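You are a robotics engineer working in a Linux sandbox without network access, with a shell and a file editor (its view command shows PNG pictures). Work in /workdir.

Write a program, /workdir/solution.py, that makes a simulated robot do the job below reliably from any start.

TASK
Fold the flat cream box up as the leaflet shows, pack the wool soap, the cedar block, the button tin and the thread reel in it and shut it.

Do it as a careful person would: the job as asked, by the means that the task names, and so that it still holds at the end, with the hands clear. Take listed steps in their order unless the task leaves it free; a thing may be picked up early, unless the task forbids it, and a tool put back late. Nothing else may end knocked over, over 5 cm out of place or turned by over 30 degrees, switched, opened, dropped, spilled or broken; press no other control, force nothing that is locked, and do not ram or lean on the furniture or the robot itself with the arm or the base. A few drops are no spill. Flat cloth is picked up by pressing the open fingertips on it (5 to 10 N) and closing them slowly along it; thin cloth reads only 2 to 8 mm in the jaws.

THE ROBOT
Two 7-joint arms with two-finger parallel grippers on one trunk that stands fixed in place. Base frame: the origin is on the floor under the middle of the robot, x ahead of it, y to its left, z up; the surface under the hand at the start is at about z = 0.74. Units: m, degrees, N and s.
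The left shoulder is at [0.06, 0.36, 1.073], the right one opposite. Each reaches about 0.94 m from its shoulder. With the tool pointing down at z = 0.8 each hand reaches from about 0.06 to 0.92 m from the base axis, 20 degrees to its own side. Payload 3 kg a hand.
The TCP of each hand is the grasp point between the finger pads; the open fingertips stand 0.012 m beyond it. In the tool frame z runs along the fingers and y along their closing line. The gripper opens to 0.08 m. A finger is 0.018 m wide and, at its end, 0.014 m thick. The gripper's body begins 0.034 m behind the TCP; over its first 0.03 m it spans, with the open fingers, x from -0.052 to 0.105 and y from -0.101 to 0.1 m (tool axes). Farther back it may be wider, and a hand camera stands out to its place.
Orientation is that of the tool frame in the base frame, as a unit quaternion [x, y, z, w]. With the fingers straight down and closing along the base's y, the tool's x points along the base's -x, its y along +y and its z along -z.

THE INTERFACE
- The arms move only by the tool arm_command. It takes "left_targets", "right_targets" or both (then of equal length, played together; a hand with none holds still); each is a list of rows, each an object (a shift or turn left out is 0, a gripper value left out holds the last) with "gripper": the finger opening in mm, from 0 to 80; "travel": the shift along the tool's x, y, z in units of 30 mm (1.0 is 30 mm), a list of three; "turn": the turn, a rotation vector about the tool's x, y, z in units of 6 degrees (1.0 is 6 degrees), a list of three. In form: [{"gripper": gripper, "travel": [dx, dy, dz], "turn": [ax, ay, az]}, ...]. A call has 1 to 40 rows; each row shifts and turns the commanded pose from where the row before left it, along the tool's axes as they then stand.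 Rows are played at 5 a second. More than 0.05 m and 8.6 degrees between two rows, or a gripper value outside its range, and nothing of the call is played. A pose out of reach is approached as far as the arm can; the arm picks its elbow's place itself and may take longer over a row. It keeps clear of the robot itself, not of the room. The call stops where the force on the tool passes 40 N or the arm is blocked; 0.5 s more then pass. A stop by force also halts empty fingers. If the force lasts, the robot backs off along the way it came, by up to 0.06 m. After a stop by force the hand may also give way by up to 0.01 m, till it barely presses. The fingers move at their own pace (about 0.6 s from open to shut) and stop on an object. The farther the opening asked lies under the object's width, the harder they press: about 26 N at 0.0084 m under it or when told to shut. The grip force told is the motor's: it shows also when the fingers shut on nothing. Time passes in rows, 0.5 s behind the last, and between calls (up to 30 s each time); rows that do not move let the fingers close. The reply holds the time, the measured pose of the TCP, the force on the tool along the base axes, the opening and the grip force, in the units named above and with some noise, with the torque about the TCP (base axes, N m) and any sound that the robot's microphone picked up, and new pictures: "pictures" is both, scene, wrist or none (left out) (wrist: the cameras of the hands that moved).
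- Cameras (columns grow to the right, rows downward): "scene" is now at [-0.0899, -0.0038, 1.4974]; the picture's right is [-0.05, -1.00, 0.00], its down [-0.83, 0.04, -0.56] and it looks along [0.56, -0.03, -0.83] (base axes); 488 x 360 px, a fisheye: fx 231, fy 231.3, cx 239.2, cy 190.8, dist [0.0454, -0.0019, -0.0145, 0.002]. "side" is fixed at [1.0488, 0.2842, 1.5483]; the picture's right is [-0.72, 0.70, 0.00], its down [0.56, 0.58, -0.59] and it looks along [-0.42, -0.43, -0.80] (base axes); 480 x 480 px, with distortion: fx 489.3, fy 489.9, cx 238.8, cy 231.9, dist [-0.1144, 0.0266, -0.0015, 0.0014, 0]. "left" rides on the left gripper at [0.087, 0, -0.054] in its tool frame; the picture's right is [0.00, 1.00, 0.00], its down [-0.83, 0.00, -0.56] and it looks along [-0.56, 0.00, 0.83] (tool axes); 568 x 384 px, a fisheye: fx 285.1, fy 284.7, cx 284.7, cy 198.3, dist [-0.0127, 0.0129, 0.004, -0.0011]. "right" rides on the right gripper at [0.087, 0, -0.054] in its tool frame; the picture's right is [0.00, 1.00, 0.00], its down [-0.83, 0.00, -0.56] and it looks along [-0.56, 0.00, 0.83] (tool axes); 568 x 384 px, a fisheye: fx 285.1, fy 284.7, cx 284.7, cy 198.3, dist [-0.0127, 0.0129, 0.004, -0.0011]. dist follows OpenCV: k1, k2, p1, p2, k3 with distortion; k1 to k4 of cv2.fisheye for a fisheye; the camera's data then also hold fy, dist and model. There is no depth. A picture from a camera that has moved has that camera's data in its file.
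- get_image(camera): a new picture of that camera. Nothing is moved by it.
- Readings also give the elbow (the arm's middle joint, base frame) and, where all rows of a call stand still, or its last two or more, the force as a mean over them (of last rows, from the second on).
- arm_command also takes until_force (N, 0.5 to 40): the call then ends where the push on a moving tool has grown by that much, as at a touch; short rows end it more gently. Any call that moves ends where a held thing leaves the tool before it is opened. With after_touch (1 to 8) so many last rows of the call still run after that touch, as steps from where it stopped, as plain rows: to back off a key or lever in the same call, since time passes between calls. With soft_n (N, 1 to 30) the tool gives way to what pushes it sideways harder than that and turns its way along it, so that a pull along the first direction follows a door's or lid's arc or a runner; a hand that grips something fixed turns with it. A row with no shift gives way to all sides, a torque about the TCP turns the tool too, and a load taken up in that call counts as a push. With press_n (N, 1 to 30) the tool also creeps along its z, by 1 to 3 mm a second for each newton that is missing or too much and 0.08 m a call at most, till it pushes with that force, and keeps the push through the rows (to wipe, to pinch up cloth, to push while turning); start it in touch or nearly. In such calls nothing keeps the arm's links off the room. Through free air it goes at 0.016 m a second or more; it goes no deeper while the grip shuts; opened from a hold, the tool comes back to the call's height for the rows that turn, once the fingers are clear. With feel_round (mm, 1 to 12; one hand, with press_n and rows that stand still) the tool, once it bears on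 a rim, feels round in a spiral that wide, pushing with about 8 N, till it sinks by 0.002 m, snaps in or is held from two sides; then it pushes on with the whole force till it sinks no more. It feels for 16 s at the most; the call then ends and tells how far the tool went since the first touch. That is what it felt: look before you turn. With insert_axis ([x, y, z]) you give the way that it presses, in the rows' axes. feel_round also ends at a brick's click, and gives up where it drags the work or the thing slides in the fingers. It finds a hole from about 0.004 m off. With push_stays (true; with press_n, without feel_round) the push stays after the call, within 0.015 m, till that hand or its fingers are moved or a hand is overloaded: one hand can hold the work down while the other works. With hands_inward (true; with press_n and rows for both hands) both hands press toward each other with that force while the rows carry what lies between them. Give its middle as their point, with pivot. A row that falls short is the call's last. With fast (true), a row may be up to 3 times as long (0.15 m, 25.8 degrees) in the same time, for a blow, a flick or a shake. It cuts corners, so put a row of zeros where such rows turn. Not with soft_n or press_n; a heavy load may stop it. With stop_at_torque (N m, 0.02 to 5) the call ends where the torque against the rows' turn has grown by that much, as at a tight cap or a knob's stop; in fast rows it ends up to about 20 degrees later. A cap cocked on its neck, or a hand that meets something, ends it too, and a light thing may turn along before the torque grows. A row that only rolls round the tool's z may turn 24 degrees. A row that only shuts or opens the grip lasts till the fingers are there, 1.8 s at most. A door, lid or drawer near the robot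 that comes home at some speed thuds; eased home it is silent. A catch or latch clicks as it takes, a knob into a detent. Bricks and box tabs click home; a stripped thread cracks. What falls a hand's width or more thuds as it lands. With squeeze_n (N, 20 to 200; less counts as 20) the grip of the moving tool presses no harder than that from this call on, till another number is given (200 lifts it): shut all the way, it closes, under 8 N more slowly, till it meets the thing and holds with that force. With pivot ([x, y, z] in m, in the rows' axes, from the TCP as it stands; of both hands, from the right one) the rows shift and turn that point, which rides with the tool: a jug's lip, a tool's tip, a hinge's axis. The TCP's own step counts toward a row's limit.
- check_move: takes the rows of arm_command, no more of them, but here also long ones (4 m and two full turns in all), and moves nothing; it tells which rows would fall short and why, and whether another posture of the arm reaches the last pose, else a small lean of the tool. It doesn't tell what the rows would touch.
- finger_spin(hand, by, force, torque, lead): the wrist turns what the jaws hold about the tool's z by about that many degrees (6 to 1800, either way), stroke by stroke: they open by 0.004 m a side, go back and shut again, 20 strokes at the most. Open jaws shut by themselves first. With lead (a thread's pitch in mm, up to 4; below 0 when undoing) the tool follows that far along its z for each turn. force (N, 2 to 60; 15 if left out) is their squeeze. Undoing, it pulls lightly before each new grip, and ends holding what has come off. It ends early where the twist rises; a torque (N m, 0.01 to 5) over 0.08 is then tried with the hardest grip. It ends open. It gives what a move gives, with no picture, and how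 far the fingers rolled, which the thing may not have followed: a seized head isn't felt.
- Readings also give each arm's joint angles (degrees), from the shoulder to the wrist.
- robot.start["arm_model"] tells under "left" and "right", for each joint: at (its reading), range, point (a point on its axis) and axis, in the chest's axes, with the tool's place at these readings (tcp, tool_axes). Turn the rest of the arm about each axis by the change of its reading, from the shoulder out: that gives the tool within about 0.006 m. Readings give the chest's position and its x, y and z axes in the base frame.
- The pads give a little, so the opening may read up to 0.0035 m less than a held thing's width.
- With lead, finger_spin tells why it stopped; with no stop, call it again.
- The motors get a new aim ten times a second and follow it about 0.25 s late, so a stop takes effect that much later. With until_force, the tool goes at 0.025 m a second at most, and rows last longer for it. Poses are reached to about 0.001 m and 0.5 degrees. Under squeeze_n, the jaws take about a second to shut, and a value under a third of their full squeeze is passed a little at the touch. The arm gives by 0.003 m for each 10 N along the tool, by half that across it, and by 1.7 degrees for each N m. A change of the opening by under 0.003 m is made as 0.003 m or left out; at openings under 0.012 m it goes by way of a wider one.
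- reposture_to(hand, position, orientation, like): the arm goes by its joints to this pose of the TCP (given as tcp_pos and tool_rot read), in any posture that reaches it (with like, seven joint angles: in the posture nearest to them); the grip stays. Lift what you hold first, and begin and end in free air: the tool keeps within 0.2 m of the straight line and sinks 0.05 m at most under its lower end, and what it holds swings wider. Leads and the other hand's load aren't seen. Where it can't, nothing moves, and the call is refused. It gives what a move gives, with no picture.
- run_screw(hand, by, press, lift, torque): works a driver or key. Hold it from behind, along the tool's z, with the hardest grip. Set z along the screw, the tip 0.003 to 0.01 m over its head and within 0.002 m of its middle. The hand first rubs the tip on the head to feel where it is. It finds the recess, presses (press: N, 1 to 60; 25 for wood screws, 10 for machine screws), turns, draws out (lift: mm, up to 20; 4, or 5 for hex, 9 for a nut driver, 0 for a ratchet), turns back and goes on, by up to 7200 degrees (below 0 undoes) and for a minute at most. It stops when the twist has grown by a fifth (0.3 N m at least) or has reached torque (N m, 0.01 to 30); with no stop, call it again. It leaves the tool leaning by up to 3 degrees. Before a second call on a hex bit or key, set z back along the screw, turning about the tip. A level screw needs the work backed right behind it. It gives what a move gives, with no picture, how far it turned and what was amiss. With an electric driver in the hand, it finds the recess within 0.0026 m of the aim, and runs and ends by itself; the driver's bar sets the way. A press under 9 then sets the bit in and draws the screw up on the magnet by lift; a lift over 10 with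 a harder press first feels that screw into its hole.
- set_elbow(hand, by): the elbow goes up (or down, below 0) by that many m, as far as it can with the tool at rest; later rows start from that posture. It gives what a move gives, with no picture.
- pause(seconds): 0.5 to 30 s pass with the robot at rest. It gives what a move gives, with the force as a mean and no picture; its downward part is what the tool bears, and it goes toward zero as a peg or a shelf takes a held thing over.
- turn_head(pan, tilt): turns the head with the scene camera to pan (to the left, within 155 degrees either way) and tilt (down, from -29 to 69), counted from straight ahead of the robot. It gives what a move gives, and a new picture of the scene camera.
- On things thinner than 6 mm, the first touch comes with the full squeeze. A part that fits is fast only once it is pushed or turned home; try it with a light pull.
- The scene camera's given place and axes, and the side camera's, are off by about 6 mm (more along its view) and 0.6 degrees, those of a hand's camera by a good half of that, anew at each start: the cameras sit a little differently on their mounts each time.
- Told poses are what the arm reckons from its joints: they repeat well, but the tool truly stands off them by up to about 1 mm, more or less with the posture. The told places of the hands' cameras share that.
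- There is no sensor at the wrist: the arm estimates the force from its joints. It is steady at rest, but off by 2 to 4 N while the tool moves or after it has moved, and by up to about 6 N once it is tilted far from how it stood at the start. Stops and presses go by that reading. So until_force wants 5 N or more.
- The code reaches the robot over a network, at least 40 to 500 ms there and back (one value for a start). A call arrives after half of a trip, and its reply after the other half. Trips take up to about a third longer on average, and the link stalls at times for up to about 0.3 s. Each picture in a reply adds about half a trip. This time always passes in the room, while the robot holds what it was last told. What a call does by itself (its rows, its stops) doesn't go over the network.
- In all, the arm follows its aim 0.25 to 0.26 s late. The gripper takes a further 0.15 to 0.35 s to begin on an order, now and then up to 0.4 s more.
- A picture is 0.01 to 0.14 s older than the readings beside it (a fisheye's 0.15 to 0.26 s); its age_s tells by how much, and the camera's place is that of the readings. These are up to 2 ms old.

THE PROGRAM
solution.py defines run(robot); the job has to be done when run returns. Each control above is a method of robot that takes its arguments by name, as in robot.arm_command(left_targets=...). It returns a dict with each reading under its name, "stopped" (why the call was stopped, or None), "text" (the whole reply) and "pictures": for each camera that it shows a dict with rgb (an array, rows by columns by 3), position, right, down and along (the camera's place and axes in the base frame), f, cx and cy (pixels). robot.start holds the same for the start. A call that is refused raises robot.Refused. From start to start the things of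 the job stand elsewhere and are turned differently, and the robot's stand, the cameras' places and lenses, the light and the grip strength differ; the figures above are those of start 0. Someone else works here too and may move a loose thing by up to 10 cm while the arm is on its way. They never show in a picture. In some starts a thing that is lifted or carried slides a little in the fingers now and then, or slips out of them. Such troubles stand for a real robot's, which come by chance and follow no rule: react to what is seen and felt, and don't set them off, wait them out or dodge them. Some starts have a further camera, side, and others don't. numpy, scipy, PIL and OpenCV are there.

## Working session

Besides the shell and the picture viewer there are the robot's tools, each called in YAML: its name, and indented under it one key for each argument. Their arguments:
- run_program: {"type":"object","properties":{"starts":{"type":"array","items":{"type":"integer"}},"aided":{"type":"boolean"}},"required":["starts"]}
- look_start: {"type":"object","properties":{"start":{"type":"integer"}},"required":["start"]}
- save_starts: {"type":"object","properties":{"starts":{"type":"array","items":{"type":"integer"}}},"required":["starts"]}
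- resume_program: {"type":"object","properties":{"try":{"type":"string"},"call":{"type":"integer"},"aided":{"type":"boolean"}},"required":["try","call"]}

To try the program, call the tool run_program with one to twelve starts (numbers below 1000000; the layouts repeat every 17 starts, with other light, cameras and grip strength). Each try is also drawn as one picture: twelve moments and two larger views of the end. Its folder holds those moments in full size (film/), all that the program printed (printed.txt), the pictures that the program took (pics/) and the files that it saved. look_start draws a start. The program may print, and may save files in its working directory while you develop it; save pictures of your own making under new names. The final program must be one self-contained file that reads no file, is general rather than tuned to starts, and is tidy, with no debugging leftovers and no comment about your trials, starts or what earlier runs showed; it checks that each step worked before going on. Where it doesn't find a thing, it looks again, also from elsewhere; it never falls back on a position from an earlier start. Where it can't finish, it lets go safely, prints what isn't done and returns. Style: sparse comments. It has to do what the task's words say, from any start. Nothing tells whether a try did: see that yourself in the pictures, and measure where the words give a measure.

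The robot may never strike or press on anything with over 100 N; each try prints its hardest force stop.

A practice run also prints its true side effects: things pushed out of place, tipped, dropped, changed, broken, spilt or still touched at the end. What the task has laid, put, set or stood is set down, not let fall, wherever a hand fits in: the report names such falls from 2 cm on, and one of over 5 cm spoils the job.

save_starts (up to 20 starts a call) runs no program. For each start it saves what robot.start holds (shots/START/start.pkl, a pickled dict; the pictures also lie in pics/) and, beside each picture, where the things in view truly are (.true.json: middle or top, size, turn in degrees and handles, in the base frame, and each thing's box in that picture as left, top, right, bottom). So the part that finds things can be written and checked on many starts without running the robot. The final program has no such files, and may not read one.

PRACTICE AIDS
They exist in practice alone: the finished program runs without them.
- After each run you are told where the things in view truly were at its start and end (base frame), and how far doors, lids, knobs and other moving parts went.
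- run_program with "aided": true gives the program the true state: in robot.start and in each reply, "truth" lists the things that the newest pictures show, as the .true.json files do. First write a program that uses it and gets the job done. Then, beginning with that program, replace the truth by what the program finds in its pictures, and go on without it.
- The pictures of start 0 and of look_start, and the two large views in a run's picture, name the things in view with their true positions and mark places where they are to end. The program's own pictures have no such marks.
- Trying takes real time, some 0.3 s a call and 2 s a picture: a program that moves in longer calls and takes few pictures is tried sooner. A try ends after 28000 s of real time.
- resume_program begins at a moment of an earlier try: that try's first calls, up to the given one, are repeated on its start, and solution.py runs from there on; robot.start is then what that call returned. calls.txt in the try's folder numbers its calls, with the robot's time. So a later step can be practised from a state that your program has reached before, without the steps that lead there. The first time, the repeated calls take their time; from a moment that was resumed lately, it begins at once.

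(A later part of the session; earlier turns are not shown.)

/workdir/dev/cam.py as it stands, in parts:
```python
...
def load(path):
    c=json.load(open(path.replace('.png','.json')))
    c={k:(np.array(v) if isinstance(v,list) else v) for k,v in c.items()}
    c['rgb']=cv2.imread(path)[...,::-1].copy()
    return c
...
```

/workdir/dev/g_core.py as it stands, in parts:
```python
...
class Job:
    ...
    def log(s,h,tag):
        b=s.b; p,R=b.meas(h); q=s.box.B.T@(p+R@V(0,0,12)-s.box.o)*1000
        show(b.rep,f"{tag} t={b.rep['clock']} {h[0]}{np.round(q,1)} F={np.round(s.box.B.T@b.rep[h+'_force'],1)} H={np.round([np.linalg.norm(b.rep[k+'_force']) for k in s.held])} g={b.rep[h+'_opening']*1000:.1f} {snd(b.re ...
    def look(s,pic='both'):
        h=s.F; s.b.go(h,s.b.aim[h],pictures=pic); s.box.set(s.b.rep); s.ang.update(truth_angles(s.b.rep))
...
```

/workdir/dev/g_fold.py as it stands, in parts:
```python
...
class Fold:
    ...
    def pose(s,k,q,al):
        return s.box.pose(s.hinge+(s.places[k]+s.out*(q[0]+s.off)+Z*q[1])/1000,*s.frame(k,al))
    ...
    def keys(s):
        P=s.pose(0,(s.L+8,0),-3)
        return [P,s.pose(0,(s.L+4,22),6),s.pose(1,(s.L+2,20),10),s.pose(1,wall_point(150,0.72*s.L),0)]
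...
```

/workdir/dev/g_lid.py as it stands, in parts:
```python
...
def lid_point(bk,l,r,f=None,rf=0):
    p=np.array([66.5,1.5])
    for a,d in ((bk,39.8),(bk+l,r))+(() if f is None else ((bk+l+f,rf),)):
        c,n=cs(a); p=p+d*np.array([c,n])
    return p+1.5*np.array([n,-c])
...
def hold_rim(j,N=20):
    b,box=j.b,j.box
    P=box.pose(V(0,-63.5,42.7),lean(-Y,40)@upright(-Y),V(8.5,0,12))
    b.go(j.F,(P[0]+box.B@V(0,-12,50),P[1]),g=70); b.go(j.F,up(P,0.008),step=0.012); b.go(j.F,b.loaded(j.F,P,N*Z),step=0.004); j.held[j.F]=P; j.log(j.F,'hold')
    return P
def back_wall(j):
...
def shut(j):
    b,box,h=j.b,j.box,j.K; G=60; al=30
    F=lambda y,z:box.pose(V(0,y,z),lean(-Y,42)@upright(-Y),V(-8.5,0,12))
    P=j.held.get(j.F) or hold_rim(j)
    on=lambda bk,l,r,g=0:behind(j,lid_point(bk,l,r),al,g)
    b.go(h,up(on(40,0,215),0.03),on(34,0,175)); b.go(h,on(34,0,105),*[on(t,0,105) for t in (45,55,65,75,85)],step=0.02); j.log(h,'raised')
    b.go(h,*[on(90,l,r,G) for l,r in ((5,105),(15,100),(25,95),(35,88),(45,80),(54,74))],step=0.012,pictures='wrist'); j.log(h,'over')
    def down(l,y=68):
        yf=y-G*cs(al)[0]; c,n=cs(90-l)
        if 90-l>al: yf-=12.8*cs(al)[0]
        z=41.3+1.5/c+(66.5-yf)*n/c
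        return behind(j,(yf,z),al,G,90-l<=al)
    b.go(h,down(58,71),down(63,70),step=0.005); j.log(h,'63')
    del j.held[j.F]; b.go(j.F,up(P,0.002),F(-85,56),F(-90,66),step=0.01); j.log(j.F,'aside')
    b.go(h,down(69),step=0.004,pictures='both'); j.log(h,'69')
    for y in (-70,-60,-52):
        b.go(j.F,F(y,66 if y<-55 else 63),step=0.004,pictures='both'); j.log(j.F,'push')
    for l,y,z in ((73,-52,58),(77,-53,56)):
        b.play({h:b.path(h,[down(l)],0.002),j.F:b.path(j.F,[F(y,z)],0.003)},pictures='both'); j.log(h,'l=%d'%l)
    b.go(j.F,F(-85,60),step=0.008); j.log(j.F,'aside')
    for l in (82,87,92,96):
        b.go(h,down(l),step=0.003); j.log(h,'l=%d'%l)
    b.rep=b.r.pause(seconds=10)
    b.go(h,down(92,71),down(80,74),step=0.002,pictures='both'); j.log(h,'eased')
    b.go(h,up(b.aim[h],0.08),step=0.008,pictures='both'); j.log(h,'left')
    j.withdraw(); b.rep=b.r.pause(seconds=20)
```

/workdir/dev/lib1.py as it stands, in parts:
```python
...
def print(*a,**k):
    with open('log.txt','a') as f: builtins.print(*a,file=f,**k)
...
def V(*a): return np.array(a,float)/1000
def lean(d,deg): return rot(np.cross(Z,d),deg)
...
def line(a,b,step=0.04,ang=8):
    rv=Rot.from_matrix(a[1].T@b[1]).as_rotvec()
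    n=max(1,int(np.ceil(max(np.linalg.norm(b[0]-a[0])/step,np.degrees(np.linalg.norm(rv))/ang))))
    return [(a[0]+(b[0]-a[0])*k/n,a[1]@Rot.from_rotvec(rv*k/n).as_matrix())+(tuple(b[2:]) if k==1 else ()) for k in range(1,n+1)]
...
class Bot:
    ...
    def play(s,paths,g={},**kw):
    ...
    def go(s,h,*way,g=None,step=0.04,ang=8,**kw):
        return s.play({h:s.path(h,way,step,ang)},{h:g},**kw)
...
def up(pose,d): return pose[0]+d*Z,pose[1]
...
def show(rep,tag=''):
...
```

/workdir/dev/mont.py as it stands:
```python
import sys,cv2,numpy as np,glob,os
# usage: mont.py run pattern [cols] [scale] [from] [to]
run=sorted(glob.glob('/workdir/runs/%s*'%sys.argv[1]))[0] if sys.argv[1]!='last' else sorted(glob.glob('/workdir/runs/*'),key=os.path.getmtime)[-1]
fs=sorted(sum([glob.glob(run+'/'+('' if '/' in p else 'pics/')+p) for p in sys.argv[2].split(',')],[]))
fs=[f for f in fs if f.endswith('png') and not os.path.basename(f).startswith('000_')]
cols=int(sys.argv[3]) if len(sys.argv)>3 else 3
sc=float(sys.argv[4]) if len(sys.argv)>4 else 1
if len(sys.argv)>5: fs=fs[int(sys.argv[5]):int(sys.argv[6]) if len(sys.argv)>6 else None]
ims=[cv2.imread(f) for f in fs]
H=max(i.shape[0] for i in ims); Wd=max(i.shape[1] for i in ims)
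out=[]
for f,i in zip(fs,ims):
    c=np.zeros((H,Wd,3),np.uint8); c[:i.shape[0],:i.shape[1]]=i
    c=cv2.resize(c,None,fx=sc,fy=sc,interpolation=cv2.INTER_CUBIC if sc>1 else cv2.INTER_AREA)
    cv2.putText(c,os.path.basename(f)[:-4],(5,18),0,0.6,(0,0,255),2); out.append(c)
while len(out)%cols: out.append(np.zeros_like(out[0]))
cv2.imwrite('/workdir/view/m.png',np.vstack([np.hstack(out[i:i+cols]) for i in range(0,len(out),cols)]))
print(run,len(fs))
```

```bash
cd /workdir/dev; python3 - <<'E'
s=open('g_lid.py').read()
a=s.index("    del j.held[j.F]; b.go(j.F,up(P,0.002),F(-85"); b=s.index("    for l in (82,87")
s=s[:a]+'''    del j.held[j.F]; b.go(j.F,up(P,0.002),F(-85,58,40),F(-90,100,34),step=0.012); j.log(j.F,'aside')
    tuck=lambda l,f,r:F(*lid_point(90,l,121,f,r),34)
    b.go(j.F,tuck(60,40,22),*[tuck(60,f,21) for f in (55,70,85,95,103)],step=0.006,pictures='both'); j.log(j.F,'push')
    for l,r in ((65,21),(70,20),(74,17),(78,13)):
        b.play({h:line(b.aim[h],down(l+2.5),0.0015),j.F:line(b.aim[j.F],tuck(l,103,r),0.003)},pictures='both'); j.log(h,'l=%d'%l)
    b.go(j.F,F(-85,62,34),step=0.004); j.log(j.F,'aside')
'''+s[b:]
s=s.replace("F=lambda y,z:box.pose(V(0,y,z),lean(-Y,42)","F=lambda y,z,a:box.pose(V(0,y,z),lean(-Y,a)").replace("for l in (82,87,92,96)","for l in (84,88,92,96)")
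open('g_lid.py','w').write(s)
E
cat > m6.py <<'E'
def run(robot):
    j=Job(robot); b=j.b
    try:
        j.look(); back_wall(j); shut(j)
    except Abort: pass
    show(robot.get_image(camera='side'))
E
./mk lib1.py g_core.py g_fold.py g_front.py g_lid.py m6.py
```

```text
(no output)
```

resume_program:
  try: "079_start0"
  call: 154
  aided: true

```text
start 0: the program ran to its end; ended at 444 s after 40 calls; force stops 0; side effects: none; picture: runs/081_start0/film.png
truly, at the start (base frame, m): flat cream box middle [0.593, -0.021, 0.741], turned -175.0 degrees; wool soap middle [0.826, 0.025, 0.749], turned -48.0 degrees; flat cream box inside top [0.593, -0.022, 0.743], turned -175.0 degrees; cedar block middle [0.783, -0.215, 0.749], turned -140.0 degrees; button tin middle [0.395, -0.03, 0.749], turned 49.0 degrees; thread reel middle [0.446, -0.148, 0.75], turned 32.0 degrees; flat cream box right lid wing middle [0.518, -0.198, 0.741], turned to 0.0 degrees (shut 90.0, open 0.0); flat cream box lid flap middle [0.615, -0.264, 0.741], turned to 0.0 degrees (shut 90.0, open 0.0); box leaflet middle [0.661, -0.431, 0.873], turned -180.0 degrees; flat cream box lid middle [0.608, -0.187, 0.741], turned to -0.0 degrees (shut 90.0, open 0.0); flat cream box right back ear middle [0.501, -0.115, 0.741], turned to 0.0 degrees (shut 90.0, open 0.0); flat cream box back wall middle [0.601, -0.107, 0.741], turned to -0.0 degrees (shut 90.0, open 0.0); flat cream box inner wall middle [0.581, 0.11, 0.741], turned to 0.0 degrees (shut 90.0, open 0.0); flat cream box left lid wing middle [0.7, -0.182, 0.741], turned to 0.0 degrees (shut 90.0, open 0.0); flat cream box right side middle [0.492, -0.03, 0.741], turned to 0.0 degrees (shut 90.0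, open 0.0); flat cream box wall top middle [0.583, 0.088, 0.741], turned to -0.0 degrees (shut 90.0, open 0.0)
truly, at the end (base frame, m): flat cream box middle [0.616, 0.067, 0.741], turned -180.0 degrees; wool soap middle [0.826, 0.025, 0.749], turned -48.0 degrees; cedar block middle [0.783, -0.215, 0.749], turned -140.0 degrees; button tin middle [0.395, -0.03, 0.749], turned 49.0 degrees; thread reel middle [0.446, -0.148, 0.75], turned 32.0 degrees; flat cream box lid flap middle [0.616, 0.121, 0.796], turned to 85.6 degrees (shut 90.0, open 0.0); flat cream box wall top middle [0.616, 0.13, 0.781], turned to 81.9 degrees (shut 90.0, open 0.0); flat cream box back wall middle [0.617, -0.002, 0.761], turned to 85.1 degrees (shut 90.0, open 0.0); flat cream box front wall middle [0.616, 0.133, 0.761], turned to 89.2 degrees (shut 90.0, open 0.0); flat cream box inner wall middle [0.616, 0.126, 0.762], turned to 97.0 degrees (shut 90.0, open 0.0); flat cream box right back ear middle [0.558, 0.003, 0.761], turned to 89.2 degrees (shut 90.0, open 0.0); flat cream box lid middle [0.616, 0.056, 0.795], turned to 80.8 degrees (shut 90.0, open 0.0); flat cream box right lid wing middle [0.54, 0.062, 0.782], turned to 94.3 degrees (shut 90.0, open 0.0); flat cream box left lid wing middle [0.692, 0.063, 0.782], turned to 95.8 degrees (shut 90.0, open 0.0); flat cream box right side middle [0.535, 0.066, 0.761], turned to 90.4 degrees (shut 90.0, open 0.0); flat cream box left side middle [0.698, 0.067, 0.761], turned to 88.4 degrees (shut 90.0, open 0.0)
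truly, parts that move: flat cream box right lid wing turns from 90 (shut) to 0 (open) degrees: 0 at the start, 0 to 94.5 on the way, 94.3 at the end; flat cream box lid flap turns from 90 (shut) to 0 (open) degrees: 0 at the start, 0 to 97.8 on the way, 85.6 at the end; flat cream box lid turns from 90 (shut) to 0 (open) degrees: -0 at the start, -0 to 80.8 on the way, 80.8 at the end; flat cream box right back ear turns from 90 (shut) to 0 (open) degrees: 0 at the start, 0 to 90.1 on the way, 89.2 at the end; flat cream box back wall turns from 90 (shut) to 0 (open) degrees: -0 at the start, -0.1 to 90.6 on the way, 85.1 at the end; flat cream box inner wall turns from 90 (shut) to 0 (open) degrees: 0 at the start, 0 to 97.7 on the way, 97 at the end; flat cream box left lid wing turns from 90 (shut) to 0 (open) degrees: 0 at the start, 0 to 96.1 on the way, 95.8 at the end; flat cream box right side turns from 90 (shut) to 0 (open) degrees: 0 at the start, 0 to 90.4 on the way, 90.4 at the end
```

```bash
cd /workdir; dev/lg "" 200 'Rside|Lside|Rfe|Lfe|Rbe|Lbe|front|top|inner|Lwing|Rwing' | tail -17
```

```text
raised t=383.6 r[  0.   91.4 140.1] F=[-1.   2.   0.4] H=[17.] g=0.0  | 0.616, 0.065 180.0 t1, flap=52.8, lid=6.1
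over t=386.7 r[-0.1 45.  65.7] F=[-0.5 -0.4  2.4] H=[16.] g=60.2  | 0.616, 0.065 180.0, back=90.6, flap=52.8, lid=52.4
63 t=388.2 r[ 0.1 44.1 54.3] F=[-0.9 -0.4  2.5] H=[16.] g=60.2  | 0.616, 0.065 180.0, back=90.6, flap=52.8, lid=60.3
aside t=390.4 l[ -0.2 -97.4  95.7] F=[-0.6  0.5 -1.5] g=69.6  | 0.616, 0.065 180.0, back=90.6, flap=52.8, lid=60.6
push t=393.1 l[ -0.5 -55.3  78.1] F=[-0.9 -3.2  2.6] g=69.6  | 0.616, 0.063 -180.0, back=89.0, flap=92.0, lid=63.2
l=65 t=394.7 r[-1.5 44.3 51. ] F=[0.3 2.7 2.3] g=60.5  | 0.616, 0.063 -180.0, back=90.6, flap=97.0, lid=64.3
l=70 t=396.3 r[-2.1 44.3 47.1] F=[1.6 3.1 3.3] g=60.5  | 0.616, 0.063 -180.0, back=90.6, flap=97.8, lid=68.0
l=74 t=397.7 r[-1.7 44.2 43.3] F=[0.3 2.9 2.6] g=60.5  | 0.616, 0.063 -180.0, back=90.6, flap=96.5, lid=71.8
l=78 t=399.4 r[-1.7 44.5 40.2] F=[-1.1  4.   5.2] g=60.5  | 0.616, 0.063 -180.0, back=90.4, flap=93.5, lid=75.0
aside t=402.0 l[ -0. -93.  59.] F=[0.3 0.9 0.3] g=69.6  | 0.615, 0.066 -180.0, back=88.5, flap=90.0, lid=77.1
l=84 t=403.0 r[-1.  42.2 39.4] F=[-0.6  2.3 10.5] g=60.5  | 0.615, 0.066 -180.0, back=88.4, flap=90.0, lid=77.3
l=88 t=404.1 r[-1.4 42.5 38.8] F=[ 2.   2.9 16.6] g=61.2  | 0.616, 0.066 -180.0, back=88.4, flap=90.0, lid=77.3
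l=92 t=405.1 r[-1.6 42.5 38.4] F=[ 4.5  4.5 22.5] g=61.6  | 0.616, 0.066 -180.0, back=88.4, flap=90.0, lid=77.3
l=96 t=406.1 r[-1.6 41.9 38.1] F=[ 6.6  5.8 28.4] g=61.9  | 0.616, 0.066 -180.0, back=89.0, flap=90.7, lid=76.7
eased t=419.0 r[-1.3 47.4 38.4] F=[-2.4 -1.6  2. ] g=60.5  | 0.616, 0.067 -180.0, back=85.1, flap=85.5, lid=80.8
left t=421.8 r[ -0.5  48.  115.4] F=[-0.1 -1.1 -0.4] g=59.8  | 0.616, 0.067 -180.0, back=85.1, flap=85.6, lid=80.8
 | 0.616, 0.067 -180.0, back=85.1, flap=85.6, lid=80.8
```

```bash
cd /workdir; ls runs | tail -3; ls runs/081_start0/pics | grep png | tr '\n' ' '; tail -22 runs/081_start0/calls.txt | tr '\n' ';'; python3 dev/mont.py 081 '*left.png,*side.png' 3 1
```

```text
079_start0
080_start0
081_start0
200_left.png 200_scene.png 208_right.png 209_right.png 210_right.png 213_scene.png 214_side.png 215_left.png 216_right.png 218_right.png 219_right.png 219_scene.png 222_right.png 225_left.png 225_scene.png 226_left.png 226_right.png 226_scene.png 227_left.png 227_right.png 227_scene.png 228_left.png 228_right.png 228_scene.png 229_left.png 229_right.png 229_scene.png 236_right.png 236_scene.png 237_right.png 237_scene.png 241_side.png 173 378.1 s arm_command;174 380.2 s arm_command;175 383.6 s arm_command;176 386.7 s arm_command;177 388.2 s arm_command;178 390.4 s arm_command;179 393.1 s arm_command;180 394.7 s arm_command;181 396.3 s arm_command;182 397.7 s arm_command;183 399.4 s arm_command;184 402.0 s arm_command;185 403.0 s arm_command;186 404.1 s arm_command;187 405.1 s arm_command;188 406.1 s arm_command;189 416.8 s pause;190 419.0 s arm_command;191 421.8 s arm_command;192 423.5 s arm_command;193 444.1 s pause;194 444.2 s get_image;/workdir/runs/081_start0 9
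```

View /workdir/view/m.png

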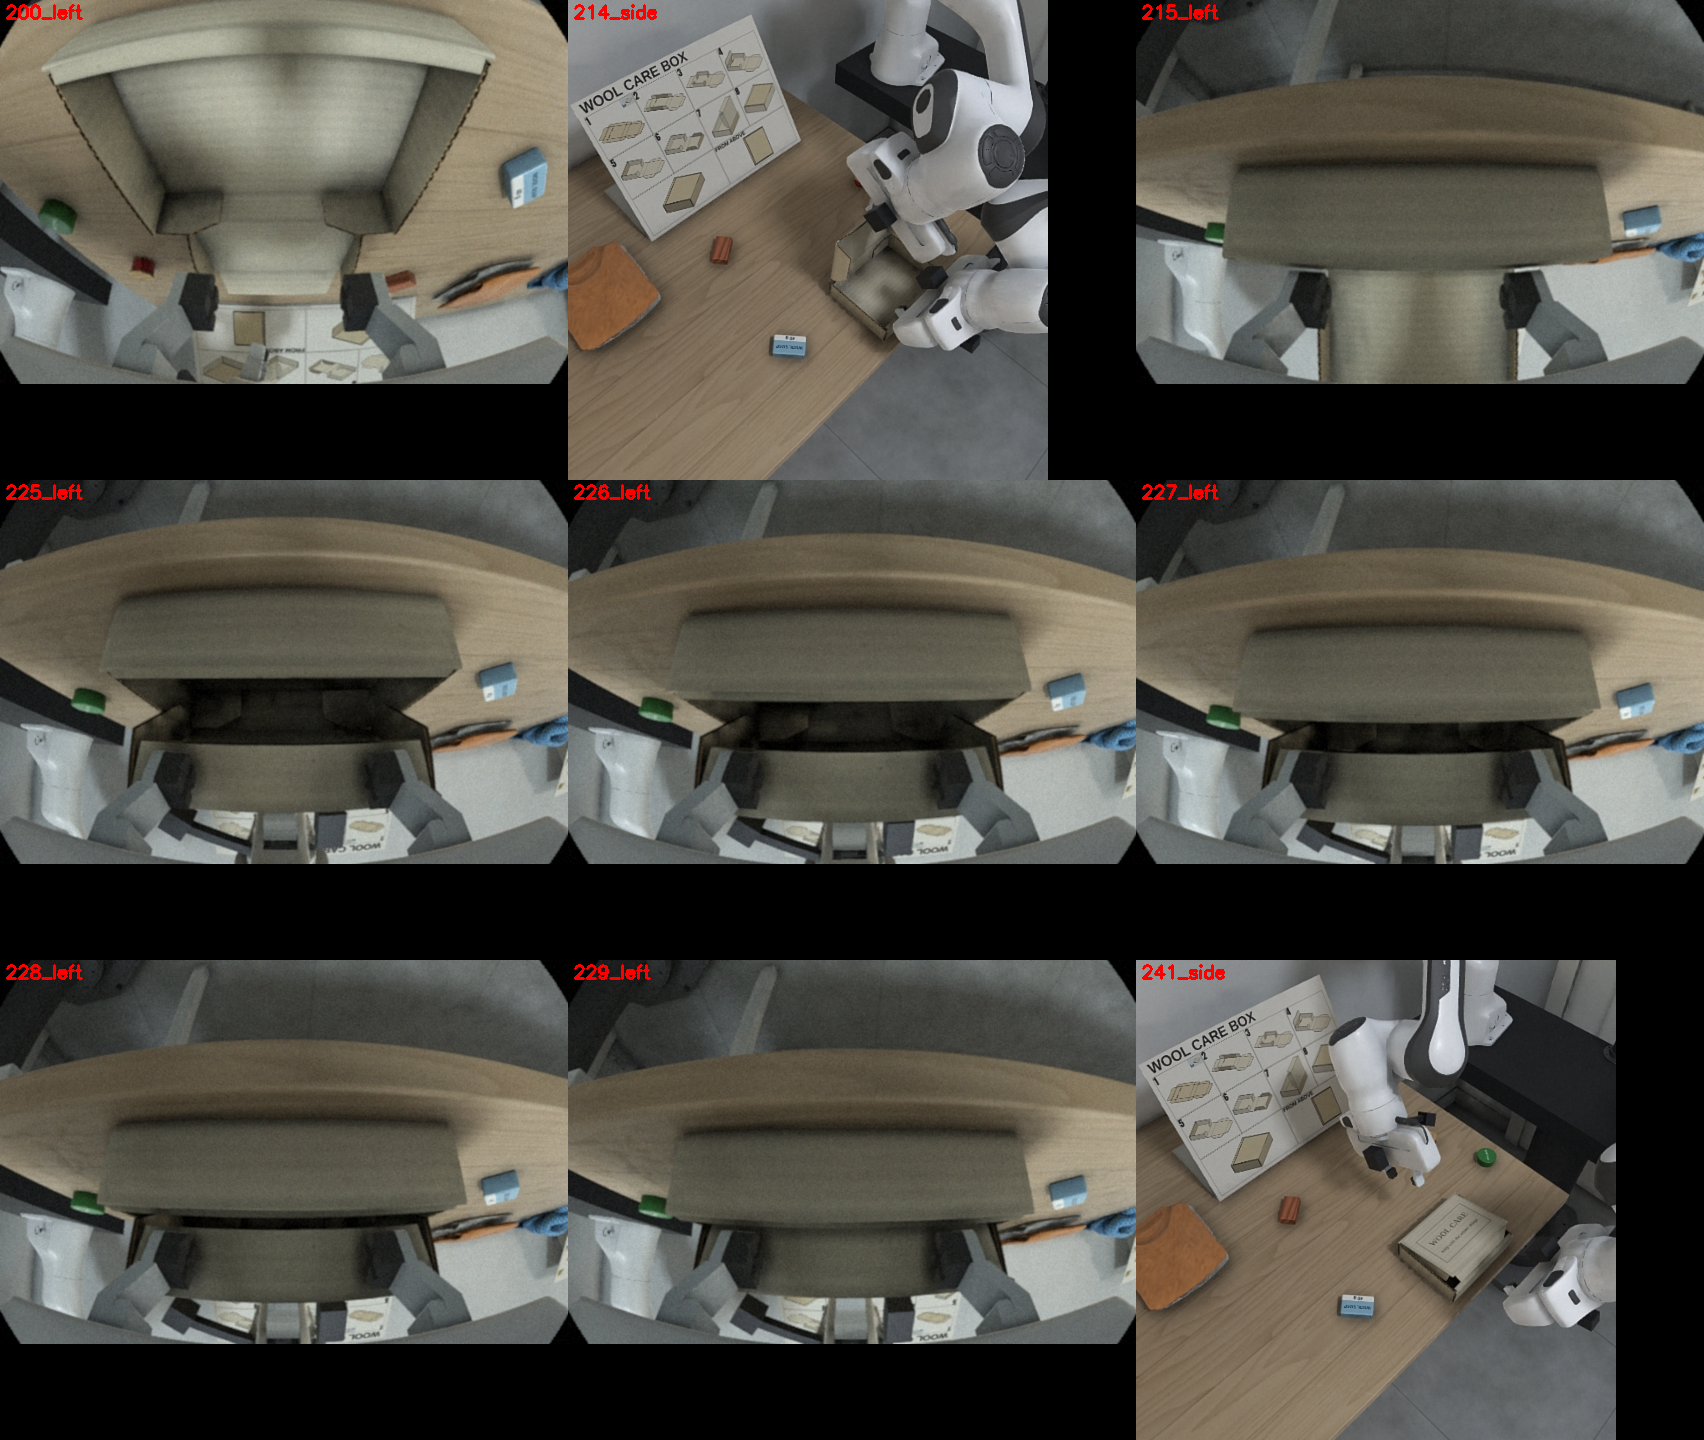

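```bash
cd /workdir/dev; python3 - <<'E'
s=open('g_lid.py').read()
a=s.index("    del j.held[j.F]; b.go(j.F,up(P,0.002),F(-85"); b=s.index("    for l in (84,88")
s=s[:a]+'''    del j.held[j.F]; b.go(j.F,up(P,0.002),F(-85,58,40),F(-90,100,28),step=0.012); j.log(j.F,'aside')
    tuck=lambda l,f,r,d=0:F(*(lid_point(90,l,121,f,r)+(d,0)),26)
    b.go(j.F,tuck(60,40,19),*[tuck(60,f,18,d) for f,d in ((55,0),(70,0),(85,1),(95,2),(100,3.5))],step=0.006); j.log(j.F,'push')
    for l,k,r in ((65,2.5,17),(70,3,16),(74,3.5,15),(77,4,14),(80,4.5,11)):
        b.play({h:line(b.aim[h],down(l+k),0.0015),j.F:line(b.aim[j.F],tuck(l,100,r,4),0.003)}); j.log(h,'l=%d'%l); j.log(j.F,'      ')
    b.go(j.F,F(-60,54,26),F(-85,62,30),step=0.004); j.log(j.F,'aside')
'''+s[b:]
s=s.replace("for l in (84,88,92,96)","for l in (88,92,96,100)").replace("b.go(h,down(l),step=0.003); j.log","b.go(h,down(l),step=0.003,pictures='wrist'); j.log")
s=s.replace("    P=j.held.get(j.F) or hold_rim(j)\n","    P=j.held.get(j.F) or hold_rim(j)\n")
open('g_lid.py','w').write(s)
E
./mk lib1.py g_core.py g_fold.py g_front.py g_lid.py m6.py
```

```text
(no output)
```

resume_program:
  try: "079_start0"
  call: 154
  aided: true

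```text
start 0: the program ran to its end; ended at 446 s after 41 calls; force stops 0; side effects: none; picture: runs/082_start0/film.png
truly, at the start (base frame, m): flat cream box middle [0.593, -0.021, 0.741], turned -175.0 degrees; wool soap middle [0.826, 0.025, 0.749], turned -48.0 degrees; flat cream box inside top [0.593, -0.022, 0.743], turned -175.0 degrees; cedar block middle [0.783, -0.215, 0.749], turned -140.0 degrees; button tin middle [0.395, -0.03, 0.749], turned 49.0 degrees; thread reel middle [0.446, -0.148, 0.75], turned 32.0 degrees; flat cream box right lid wing middle [0.518, -0.198, 0.741], turned to 0.0 degrees (shut 90.0, open 0.0); flat cream box lid flap middle [0.615, -0.264, 0.741], turned to 0.0 degrees (shut 90.0, open 0.0); box leaflet middle [0.661, -0.431, 0.873], turned -180.0 degrees; flat cream box lid middle [0.608, -0.187, 0.741], turned to -0.0 degrees (shut 90.0, open 0.0); flat cream box right back ear middle [0.501, -0.115, 0.741], turned to 0.0 degrees (shut 90.0, open 0.0); flat cream box back wall middle [0.601, -0.107, 0.741], turned to -0.0 degrees (shut 90.0, open 0.0); flat cream box inner wall middle [0.581, 0.11, 0.741], turned to 0.0 degrees (shut 90.0, open 0.0); flat cream box left lid wing middle [0.7, -0.182, 0.741], turned to 0.0 degrees (shut 90.0, open 0.0); flat cream box right side middle [0.492, -0.03, 0.741], turned to 0.0 degrees (shut 90.0, open 0.0); flat cream box wall top middle [0.583, 0.088, 0.741], turned to -0.0 degrees (shut 90.0, open 0.0)
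truly, at the end (base frame, m): flat cream box middle [0.615, 0.064, 0.741], turned -180.0 degrees; wool soap middle [0.826, 0.025, 0.749], turned -48.0 degrees; flat cream box inside top [0.615, 0.062, 0.743], turned -180.0 degrees; cedar block middle [0.783, -0.215, 0.749], turned -140.0 degrees; button tin middle [0.395, -0.03, 0.749], turned 49.0 degrees; thread reel middle [0.446, -0.148, 0.75], turned 32.0 degrees; flat cream box wall top middle [0.615, 0.127, 0.781], turned to 81.6 degrees (shut 90.0, open 0.0); flat cream box back wall middle [0.615, -0.004, 0.761], turned to 87.0 degrees (shut 90.0, open 0.0); flat cream box front wall middle [0.615, 0.131, 0.761], turned to 89.3 degrees (shut 90.0, open 0.0); flat cream box inner wall middle [0.615, 0.124, 0.762], turned to 97.2 degrees (shut 90.0, open 0.0); flat cream box lid flap middle [0.615, 0.119, 0.759], turned to 83.3 degrees (shut 90.0, open 0.0); flat cream box right back ear middle [0.556, 0.0, 0.761], turned to 89.3 degrees (shut 90.0, open 0.0); flat cream box right front ear middle [0.558, 0.127, 0.761], turned to 89.5 degrees (shut 90.0, open 0.0); flat cream box lid middle [0.615, 0.057, 0.777], turned to 96.1 degrees (shut 90.0, open 0.0); flat cream box right lid wing middle [0.539, 0.058, 0.763], turned to 93.6 degrees (shut 90.0, open 0.0); flat cream box left lid wing middle [0.691, 0.059, 0.763], turned to 95.0 degrees (shut 90.0, open 0.0)
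truly, parts that move: flat cream box right lid wing turns from 90 (shut) to 0 (open) degrees: 0 at the start, 0 to 94.5 on the way, 93.6 at the end; flat cream box lid flap turns from 90 (shut) to 0 (open) degrees: 0 at the start, 0 to 100 on the way, 83.3 at the end; flat cream box lid turns from 90 (shut) to 0 (open) degrees: -0 at the start, -0 to 96.1 on the way, 96.1 at the end; flat cream box right back ear turns from 90 (shut) to 0 (open) degrees: 0 at the start, 0 to 90.1 on the way, 89.3 at the end; flat cream box back wall turns from 90 (shut) to 0 (open) degrees: -0 at the start, -0.1 to 90.6 on the way, 87 at the end; flat cream box inner wall turns from 90 (shut) to 0 (open) degrees: 0 at the start, 0 to 97.7 on the way, 97.2 at the end; flat cream box left lid wing turns from 90 (shut) to 0 (open) degrees: 0 at the start, 0 to 96.1 on the way, 95 at the end; flat cream box right side turns from 90 (shut) to 0 (open) degrees: 0 at the start, 0 to 90.4 on the way, 90.4 at the end
```

```bash
cd /workdir; dev/lg "" 200 'Rside|Lside|Rfe|Lfe|Rbe|Lbe|front|top|inner|Lwing|Rwing' | tail -24
```

```text
left t=378.2 r[  1.  165.3 195.9] F=[ 0.  -0.6  0.1] H=[14.] g=49.7  | 0.615, 0.065 180.0, flap=44.6, lid=2.7
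raised t=384.3 r[  0.1  92.7 139.8] F=[-1.3  0.7  1.6] H=[17.] g=0.0  | 0.616, 0.065 180.0 t1, flap=52.9, lid=8.4
over t=387.3 r[ 0.4 45.6 65.6] F=[0.9 0.1 1.6] H=[16.] g=60.2  | 0.616, 0.065 180.0, back=90.6, flap=52.8, lid=51.9
63 t=388.8 r[ 0.3 45.5 53.9] F=[-0.6 -0.3  1.6] H=[16.] g=60.2  | 0.616, 0.065 180.0, back=90.6, flap=52.8, lid=59.9
aside t=391.1 l[  0.4 -98.3  96.3] F=[ 0.7  2.  -0.6] g=69.6  | 0.616, 0.066 180.0, back=90.6, flap=52.8, lid=59.9
push t=393.9 l[ -1.1 -53.3  82.8] F=[-0.7 -5.5  1. ] g=69.6  | 0.617, 0.062 -180.0, back=88.3, flap=90.4, lid=63.8
l=65 t=395.4 r[-0.9 45.4 51.4] F=[-0.3  5.2  3.9] g=60.5  | 0.617, 0.062 -180.0, back=89.6, flap=98.4, lid=65.0
       t=395.4 l[ -0.8 -55.5  73.7] F=[ 0.8 -3.   3.5] g=69.6  | 0.617, 0.062 -180.0, back=89.6, flap=98.4, lid=65.0
l=70 t=396.8 r[-1.3 45.4 46.9] F=[-2.2  3.6  5.4] g=60.5  | 0.617, 0.062 -180.0, back=90.1, flap=100.0, lid=68.6
       t=396.8 l[ -0.6 -58.   64.1] F=[ 0.5 -3.7  2.4] g=69.6  | 0.617, 0.062 -180.0, back=90.1, flap=100.0, lid=68.6
l=74 t=398.1 r[-1.1 45.7 42.1] F=[-2.2  5.2  5.3] g=60.5  | 0.617, 0.062 -180.0, back=88.8, flap=98.5, lid=74.7
       t=398.1 l[ -1.  -58.7  56.7] F=[ 0.5 -3.4  3.4] g=69.6  | 0.617, 0.062 -180.0, back=88.8, flap=98.5, lid=74.7
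l=77 t=399.4 r[-1.6 45.9 38.6] F=[-1.9  7.2  5.8] g=60.9  | 0.617, 0.062 -180.0, back=88.1, flap=95.1, lid=79.0
       t=399.4 l[ -0.5 -60.   51.5] F=[-0.1 -3.8  1.2] g=69.6  | 0.617, 0.062 -180.0, back=88.1, flap=95.1, lid=79.0
l=80 t=400.7 r[-1.1 45.6 35.2] F=[-2.   7.   5.7] g=60.5  | 0.617, 0.063 -180.0, back=85.8, flap=89.7, lid=85.2
       t=400.7 l[ -0.7 -60.5  48.3] F=[-0.3 -3.1  3.3] g=69.6  | 0.617, 0.063 -180.0, back=85.8, flap=89.7, lid=85.2
aside t=403.5 l[  0.  -93.   58.2] F=[1.4 0.8 0.7] g=69.6  | 0.616, 0.066 -180.0, back=85.8, flap=89.6, lid=85.3
l=88 t=404.5 r[ 0.1 42.4 32.3] F=[-3.7  0.7  4.4] g=60.5  | 0.616, 0.066 -180.0, back=86.1, flap=89.2, lid=87.4
l=92 t=405.6 r[ 0.1 42.5 28.3] F=[-2.7 -2.4  4.2] g=60.5  | 0.616, 0.066 -180.0, back=86.5, flap=87.4, lid=91.3
l=96 t=406.7 r[ 0.2 42.4 26. ] F=[-2.  -1.3  5.2] g=60.5  | 0.616, 0.066 -180.0, back=86.8, flap=85.6, lid=93.7
l=100 t=407.8 r[-0.  42.3 23.5] F=[-0.7 -0.5  6.7] g=60.5  | 0.616, 0.066 -180.0, back=87.0, flap=83.3, lid=96.0
eased t=421.2 r[ 0.6 48.6 36.6] F=[-2.   0.9  1.2] g=59.8  | 0.615, 0.064 -180.0, back=87.0, flap=83.3, lid=96.1
left t=423.9 r[  0.5  48.6 116.5] F=[-1.5 -0.5 -0.8] g=59.8  | 0.615, 0.064 -180.0, back=87.0, flap=83.3, lid=96.1
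 | 0.615, 0.064 -180.0, back=87.0, flap=83.3, lid=96.1
```

View /workdir/view/l1.png

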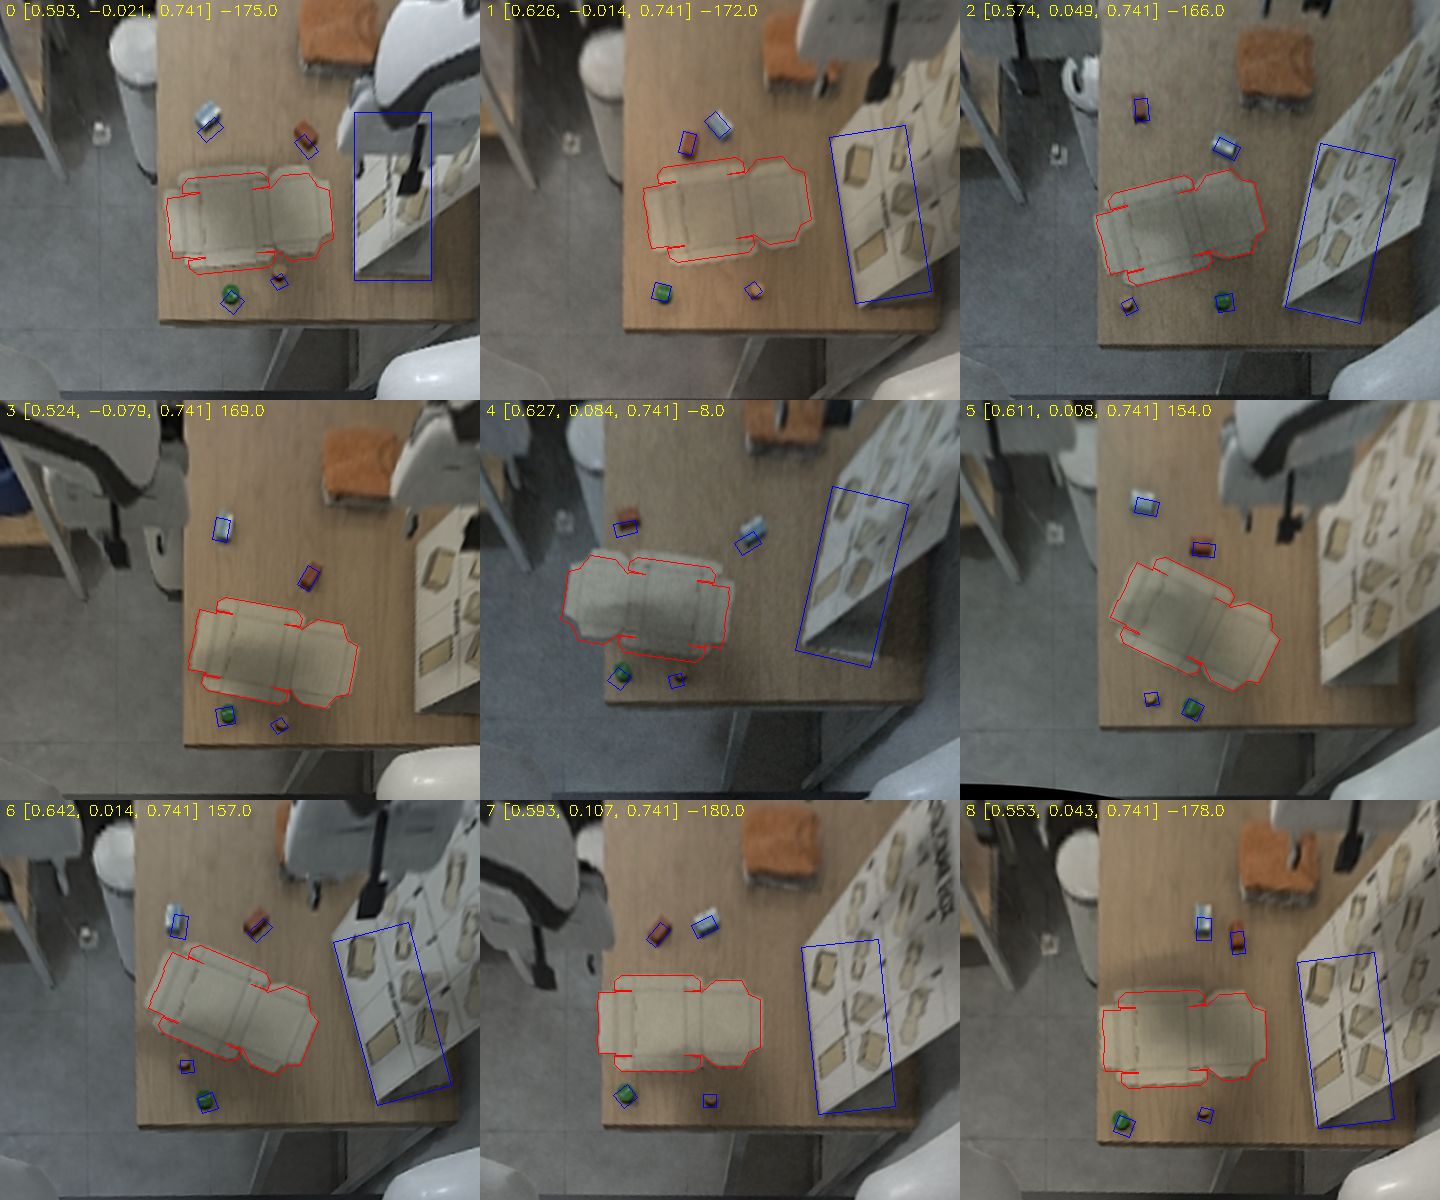

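```bash
cd /workdir; cat dev/layouts.py dev/lay.py; ls shots/0 shots/0/pics; python3 -c "
import json
d=json.load(open('shots/0/pics/000_scene.true.json'))
print(json.dumps(d)[:1800])"
```

```text
import numpy as np, cv2, json, glob, sys
sys.path.insert(0,'/workdir/dev'); from cam import *
ims=[]
half=[(0,-148),(27,-148),(30,-151),(57,-151),(60,-148),(76,-148),(76,-105),(80,-105),(80,-66),(82,-66),(83,-108),(104,-108),(119.5,-90),(119.5,90),(104,108),(83,108),(80,66),(80,105),(77,110),(107,145),(107,209),(77,226),(72,228),(60,257),(0,257)]
out=np.array(half+[(-x,y) for x,y in half[::-1]])/1000
for s in range(17):
    T={}
    for f in glob.glob(f'shots/{s}/pics/*.true.json'):
        for t in json.load(open(f))['things']: T[t['name']]=t
    c=load(f'shots/{s}/pics/000_scene.png')
    res=0.0025
    im=ortho(c,[1.15,0.55,0.74],[0,-1,0],[-1,0,0],(0,1.2),(0,1.0),res)[...,::-1].copy()
    px=lambda P:np.stack([(0.55-P[...,1])/res,(1.15-P[...,0])/res],-1).round().astype(np.int32)
    def poly(t,pts,col):
        a=np.radians(t['yaw']); R=np.array([[np.cos(a),-np.sin(a)],[np.sin(a),np.cos(a)]])
        cv2.polylines(im,[px(pts@R.T+t['centre'][:2])],True,col,1)
    for n,t in T.items():
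        if n=='flat cream box': poly(t,out,(0,0,255))
        elif 'size' in t and 'centre' in t: poly(t,np.array([(-1,-1),(1,-1),(1,1),(-1,1)])*t['size'][:2]/2,(255,0,0))
    b=T['flat cream box']
    cv2.putText(im,f"{s} {b['centre']} {b['yaw']}",(5,15),0,0.5,(0,255,255),1)
    ims.append(im); print(s,b['centre'],b['yaw'],b['foot_top_z'],b['size'],[ (n,t['centre'],t.get('yaw')) for n,t in T.items() if 'leaf' in n], len(glob.glob(f'shots/{s}/pics/*side.png')))
ims.append(ims[0]*0)
cv2.imwrite('view/l1.png',np.vstack([np.hstack(ims[i:i+3]) for i in (0,3,6)]))
cv2.imwrite('view/l2.png',np.vstack([np.hstack(ims[i:i+3]) for i in (9,12,15)]))
LAY=[(0.593, -0.021, -175.0), (0.626, -0.014, -172.0), (0.574, 0.049, -166.0), (0.524, -0.079, 169.0), (0.627, 0.084, -8.0), (0.611, 0.008, 154.0), (0.642, 0.014, 157.0), (0.593, 0.107, -180.0), (0.553, 0.043, -178.0), (0.631, -0.127, 159.0), (0.627, -0.09, 164.0), (0.568, -0.014, -156.0), (0.56, -0.05, -178.0), (0.659, 0.004, -172.0), (0.585, -0.102, 166.0), (0.684, 0.075, 160.0), (0.567, 0.008, -179.0)]
shots/0:
pics
start.pkl

shots/0/pics:
000_left.json
000_left.png
000_left.true.json
000_right.json
000_right.png
000_right.true.json
000_scene.json
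000_scene.png
000_scene.true.json
000_side.json
000_side.png
000_side.true.json
{"time_s": 0.0, "things": [{"name": "flat cream box", "centre": [0.593, -0.021, 0.741], "size": [0.163, 0.133, 0.003], "yaw": -175.0, "tilt": 0, "foot_top_z": [0.74, 0.743], "box": [218, 141, 253, 172]}, {"name": "wool soap", "centre": [0.826, 0.025, 0.749], "size": [0.056, 0.036, 0.019], "yaw": -48.0, "tilt": 0, "foot_top_z": [0.74, 0.759], "box": [217, 116, 229, 125]}, {"name": "flat cream box inside", "top": [0.593, -0.022, 0.743], "size": [0.136, 0.096], "yaw": -175.0}, {"name": "cedar block", "centre": [0.783, -0.215, 0.749], "size": [0.055, 0.032, 0.018], "yaw": -140.0, "tilt": 0, "foot_top_z": [0.74, 0.758], "box": [266, 120, 279, 131]}, {"name": "button tin", "centre": [0.395, -0.03, 0.749], "size": [0.042, 0.042, 0.018], "yaw": 49.0, "tilt": 0, "foot_top_z": [0.74, 0.758], "box": [233, 187, 244, 198]}, {"name": "thread reel", "centre": [0.446, -0.148, 0.75], "size": [0.032, 0.032, 0.021], "yaw": 32.0, "tilt": 0, "foot_top_z": [0.74, 0.761], "box": [263, 176, 272, 185]}, {"name": "flat cream box right lid wing", "centre": [0.518, -0.198, 0.741], "handles": [[0.51, -0.207, 0.741]], "moves": "turns", "axis": [-0.09, 1.0, 0.0], "pivot": [0.532, -0.194, 0.741], "now": 0.0, "shut_open": [90.0, 0.0], "box": [263, 163, 288, 171]}, {"name": "flat cream box lid flap", "centre": [0.615, -0.264, 0.741], "handles": [[0.616, -0.271, 0.741]], "moves": "turns", "axis": [-1.0, -0.09, 0.0], "pivot": [0.614, -0.248, 0.741], "now": 0.0, "shut_open": [90.0, 0.0], "box": [281, 140, 295, 162]}, {"name": "box leaflet", "centre": [0.661, -0.431, 0.873], "size": [0.42, 0.193, 0.265], "yaw": -180.0, "tilt": 0, "foot_top_z": [0.74, 1.005], "box": [296, 114, 370, 180]}, {"name": "flat cream box lid", "centre": [0.608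, -0.187, 0.741], "moves": "turns", "axis": [-1.0, -0.09, 0.0], "pivot": [
```

```bash
cd /workdir; python3 - <<'E'
import pickle,json,glob,numpy as np
from scipy.spatial.transform import Rotation as Rot
np.set_printoptions(precision=2,suppress=True,linewidth=200)
for s in range(17):
    d=pickle.load(open(f'shots/{s}/start.pkl','rb'))
    T={}
    for f in glob.glob(f'shots/{s}/pics/*.true.json'):
        for t in json.load(open(f))['things']: T[t['name']]=t
    o=[]
    for n in ('wool soap','cedar block','button tin','thread reel'):
        c=np.array(T[n]['centre'][:2]); o.append(f"{c} {min(np.linalg.norm(c-(0.06,k*0.36)) for k in (1,-1)):.2f}")
    print(s,np.array(d['left_tcp_pos']),np.array(d['right_tcp_pos']),[round(Rot.from_quat(d[h+'_tool_rot']).as_euler('zyx',degrees=True)[0]) for h in ('left','right')],d['head pan, tilt'] if 'head pan, tilt' in d else '',*o)
print(d.keys()); print({k:(v if k!='rgb' else v.shape) for k,v in d['pictures']['left'].items()})
E
```

```text
0 [0.64 0.24 1.06] [ 0.46 -0.29  0.98] [180, -180] [-2.9, 56.1] [0.83 0.03] 0.84 [ 0.78 -0.21] 0.74 [ 0.4  -0.03] 0.47 [ 0.45 -0.15] 0.44
1 [0.63 0.24 1.07] [ 0.55 -0.21  1.05] [-180, 180] [17.2, 47.8] [ 0.84 -0.04] 0.84 [0.79 0.03] 0.80 [0.42 0.1 ] 0.45 [ 0.43 -0.13] 0.43
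2 [0.59 0.2  1.01] [ 0.65 -0.19  1.05] [180, 180] [-19.6, 55.9] [ 0.78 -0.12] 0.76 [0.88 0.1 ] 0.86 [ 0.39 -0.11] 0.42 [0.39 0.13] 0.40
3 [0.49 0.15 1.01] [ 0.47 -0.33  1.05] [180, 180] [-5.5, 51.6] [ 0.83 -0.  ] 0.85 [ 0.7  -0.22] 0.66 [ 0.36 -0.01] 0.46 [ 0.34 -0.15] 0.35
4 [0.59 0.36 1.01] [ 0.59 -0.15  1.07] [180, 180] [3.2, 50.9] [ 0.79 -0.12] 0.77 [0.83 0.19] 0.79 [0.45 0.2 ] 0.42 [0.45 0.06] 0.49
5 [0.61 0.24 1.02] [ 0.57 -0.18  0.98] [180, 180] [-19.3, 36.5] [0.88 0.08] 0.87 [ 0.78 -0.06] 0.78 [ 0.38 -0.03] 0.46 [0.4  0.07] 0.45
6 [0.55 0.29 1.03] [ 0.49 -0.19  1.05] [180, 180] [4.2, 50.2] [0.83 0.1 ] 0.82 [ 0.82 -0.1 ] 0.81 [0.39 0.03] 0.47 [0.48 0.08] 0.51
7 [0.48 0.23 0.98] [ 0.66 -0.21  1.06] [180, 180] [-11.5, 50.1] [ 0.83 -0.01] 0.85 [0.81 0.11] 0.80 [0.41 0.19] 0.39 [ 0.4  -0.02] 0.48
8 [0.64 0.27 1.02] [ 0.61 -0.23  1.02] [180, 180] [9.2, 51.6] [ 0.83 -0.06] 0.82 [ 0.79 -0.14] 0.76 [0.34 0.14] 0.35 [ 0.36 -0.06] 0.42
9 [0.58 0.12 1.05] [ 0.52 -0.34  1.06] [180, 180] [-14.5, 44.3] [ 0.77 -0.28] 0.71 [ 0.85 -0.14] 0.83 [ 0.41 -0.06] 0.46 [ 0.39 -0.2 ] 0.37
10 [0.53 0.13 1.06] [ 0.58 -0.36  1.03] [180, 180] [18.1, 52.0] [ 0.86 -0.12] 0.83 [0.8  0.03] 0.81 [ 0.4  -0.05] 0.46 [ 0.45 -0.12] 0.45
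11 [0.6  0.24 1.06] [ 0.51 -0.21  1.03] [180, 180] [-24.3, 41.7] [ 0.83 -0.05] 0.83 [0.77 0.07] 0.77 [ 0.41 -0.09] 0.44 [ 0.35 -0.21] 0.33
12 [0.48 0.05 1.  ] [ 0.44 -0.34  1.01] [180, 180] [-23.3, 50.8] [ 0.87 -0.11] 0.84 [ 0.79 -0.15] 0.76 [ 0.41 -0.16] 0.40 [ 0.41 -0.27] 0.36
13 [0.56 0.26 1.05] [ 0.59 -0.16  1.03] [180, 180] [10.3, 43.4] [ 0.87 -0.1 ] 0.85 [0.86 0.06] 0.86 [0.53 0.16] 0.51 [0.45 0.16] 0.44
14 [0.6  0.17 1.02] [ 0.42 -0.31  1.  ] [180, 180] [12.9, 32.3] [ 0.8  -0.01] 0.82 [ 0.75 -0.27] 0.70 [ 0.43 -0.  ] 0.51 [ 0.4  -0.22] 0.36
15 [0.55 0.37 1.07] [ 0.61 -0.21  1.01] [180, 180] [2.4, 49.7] [ 0.85 -0.04] 0.85 [0.88 0.15] 0.84 [0.48 0.12] 0.48 [ 0.48 -0.03] 0.54
16 [0.52 0.27 1.  ] [ 0.62 -0.28  1.02] [-180, 180] [-3.4, 52.9] [0.74 0.13] 0.72 [ 0.74 -0.04] 0.75 [0.41 0.18] 0.39 [ 0.37 -0.08] 0.42
dict_keys(['stopped', 'text', 'clock', 'left_tcp_pos', 'left_tool_rot', 'left_force', 'left_torque', 'left_opening', 'left_finger_force', 'left_joint angles', 'left_elbow', 'right_tcp_pos', 'right_tool_rot', 'right_force', 'right_torque', 'right_opening', 'right_finger_force', 'right_joint angles', 'right_elbow', 'chest position', 'chest axes', 'head pan, tilt', 'pictures', 'arm_model'])
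{'position': array([0.44, 0.27, 1.05]), 'right': array([0., 1., 0.]), 'down': array([ 0.82, -0.  ,  0.57]), 'along': array([ 0.57, -0.  , -0.82]), 'f': 285.1, 'cx': 284.7, 'cy': 198.3, 'fy': 284.7, 'dist': array([-0.01,  0.01,  0.  , -0.  ]), 'model': 'fisheye', 'age_s': 0.232, 'rgb': (384, 568, 3)}
```

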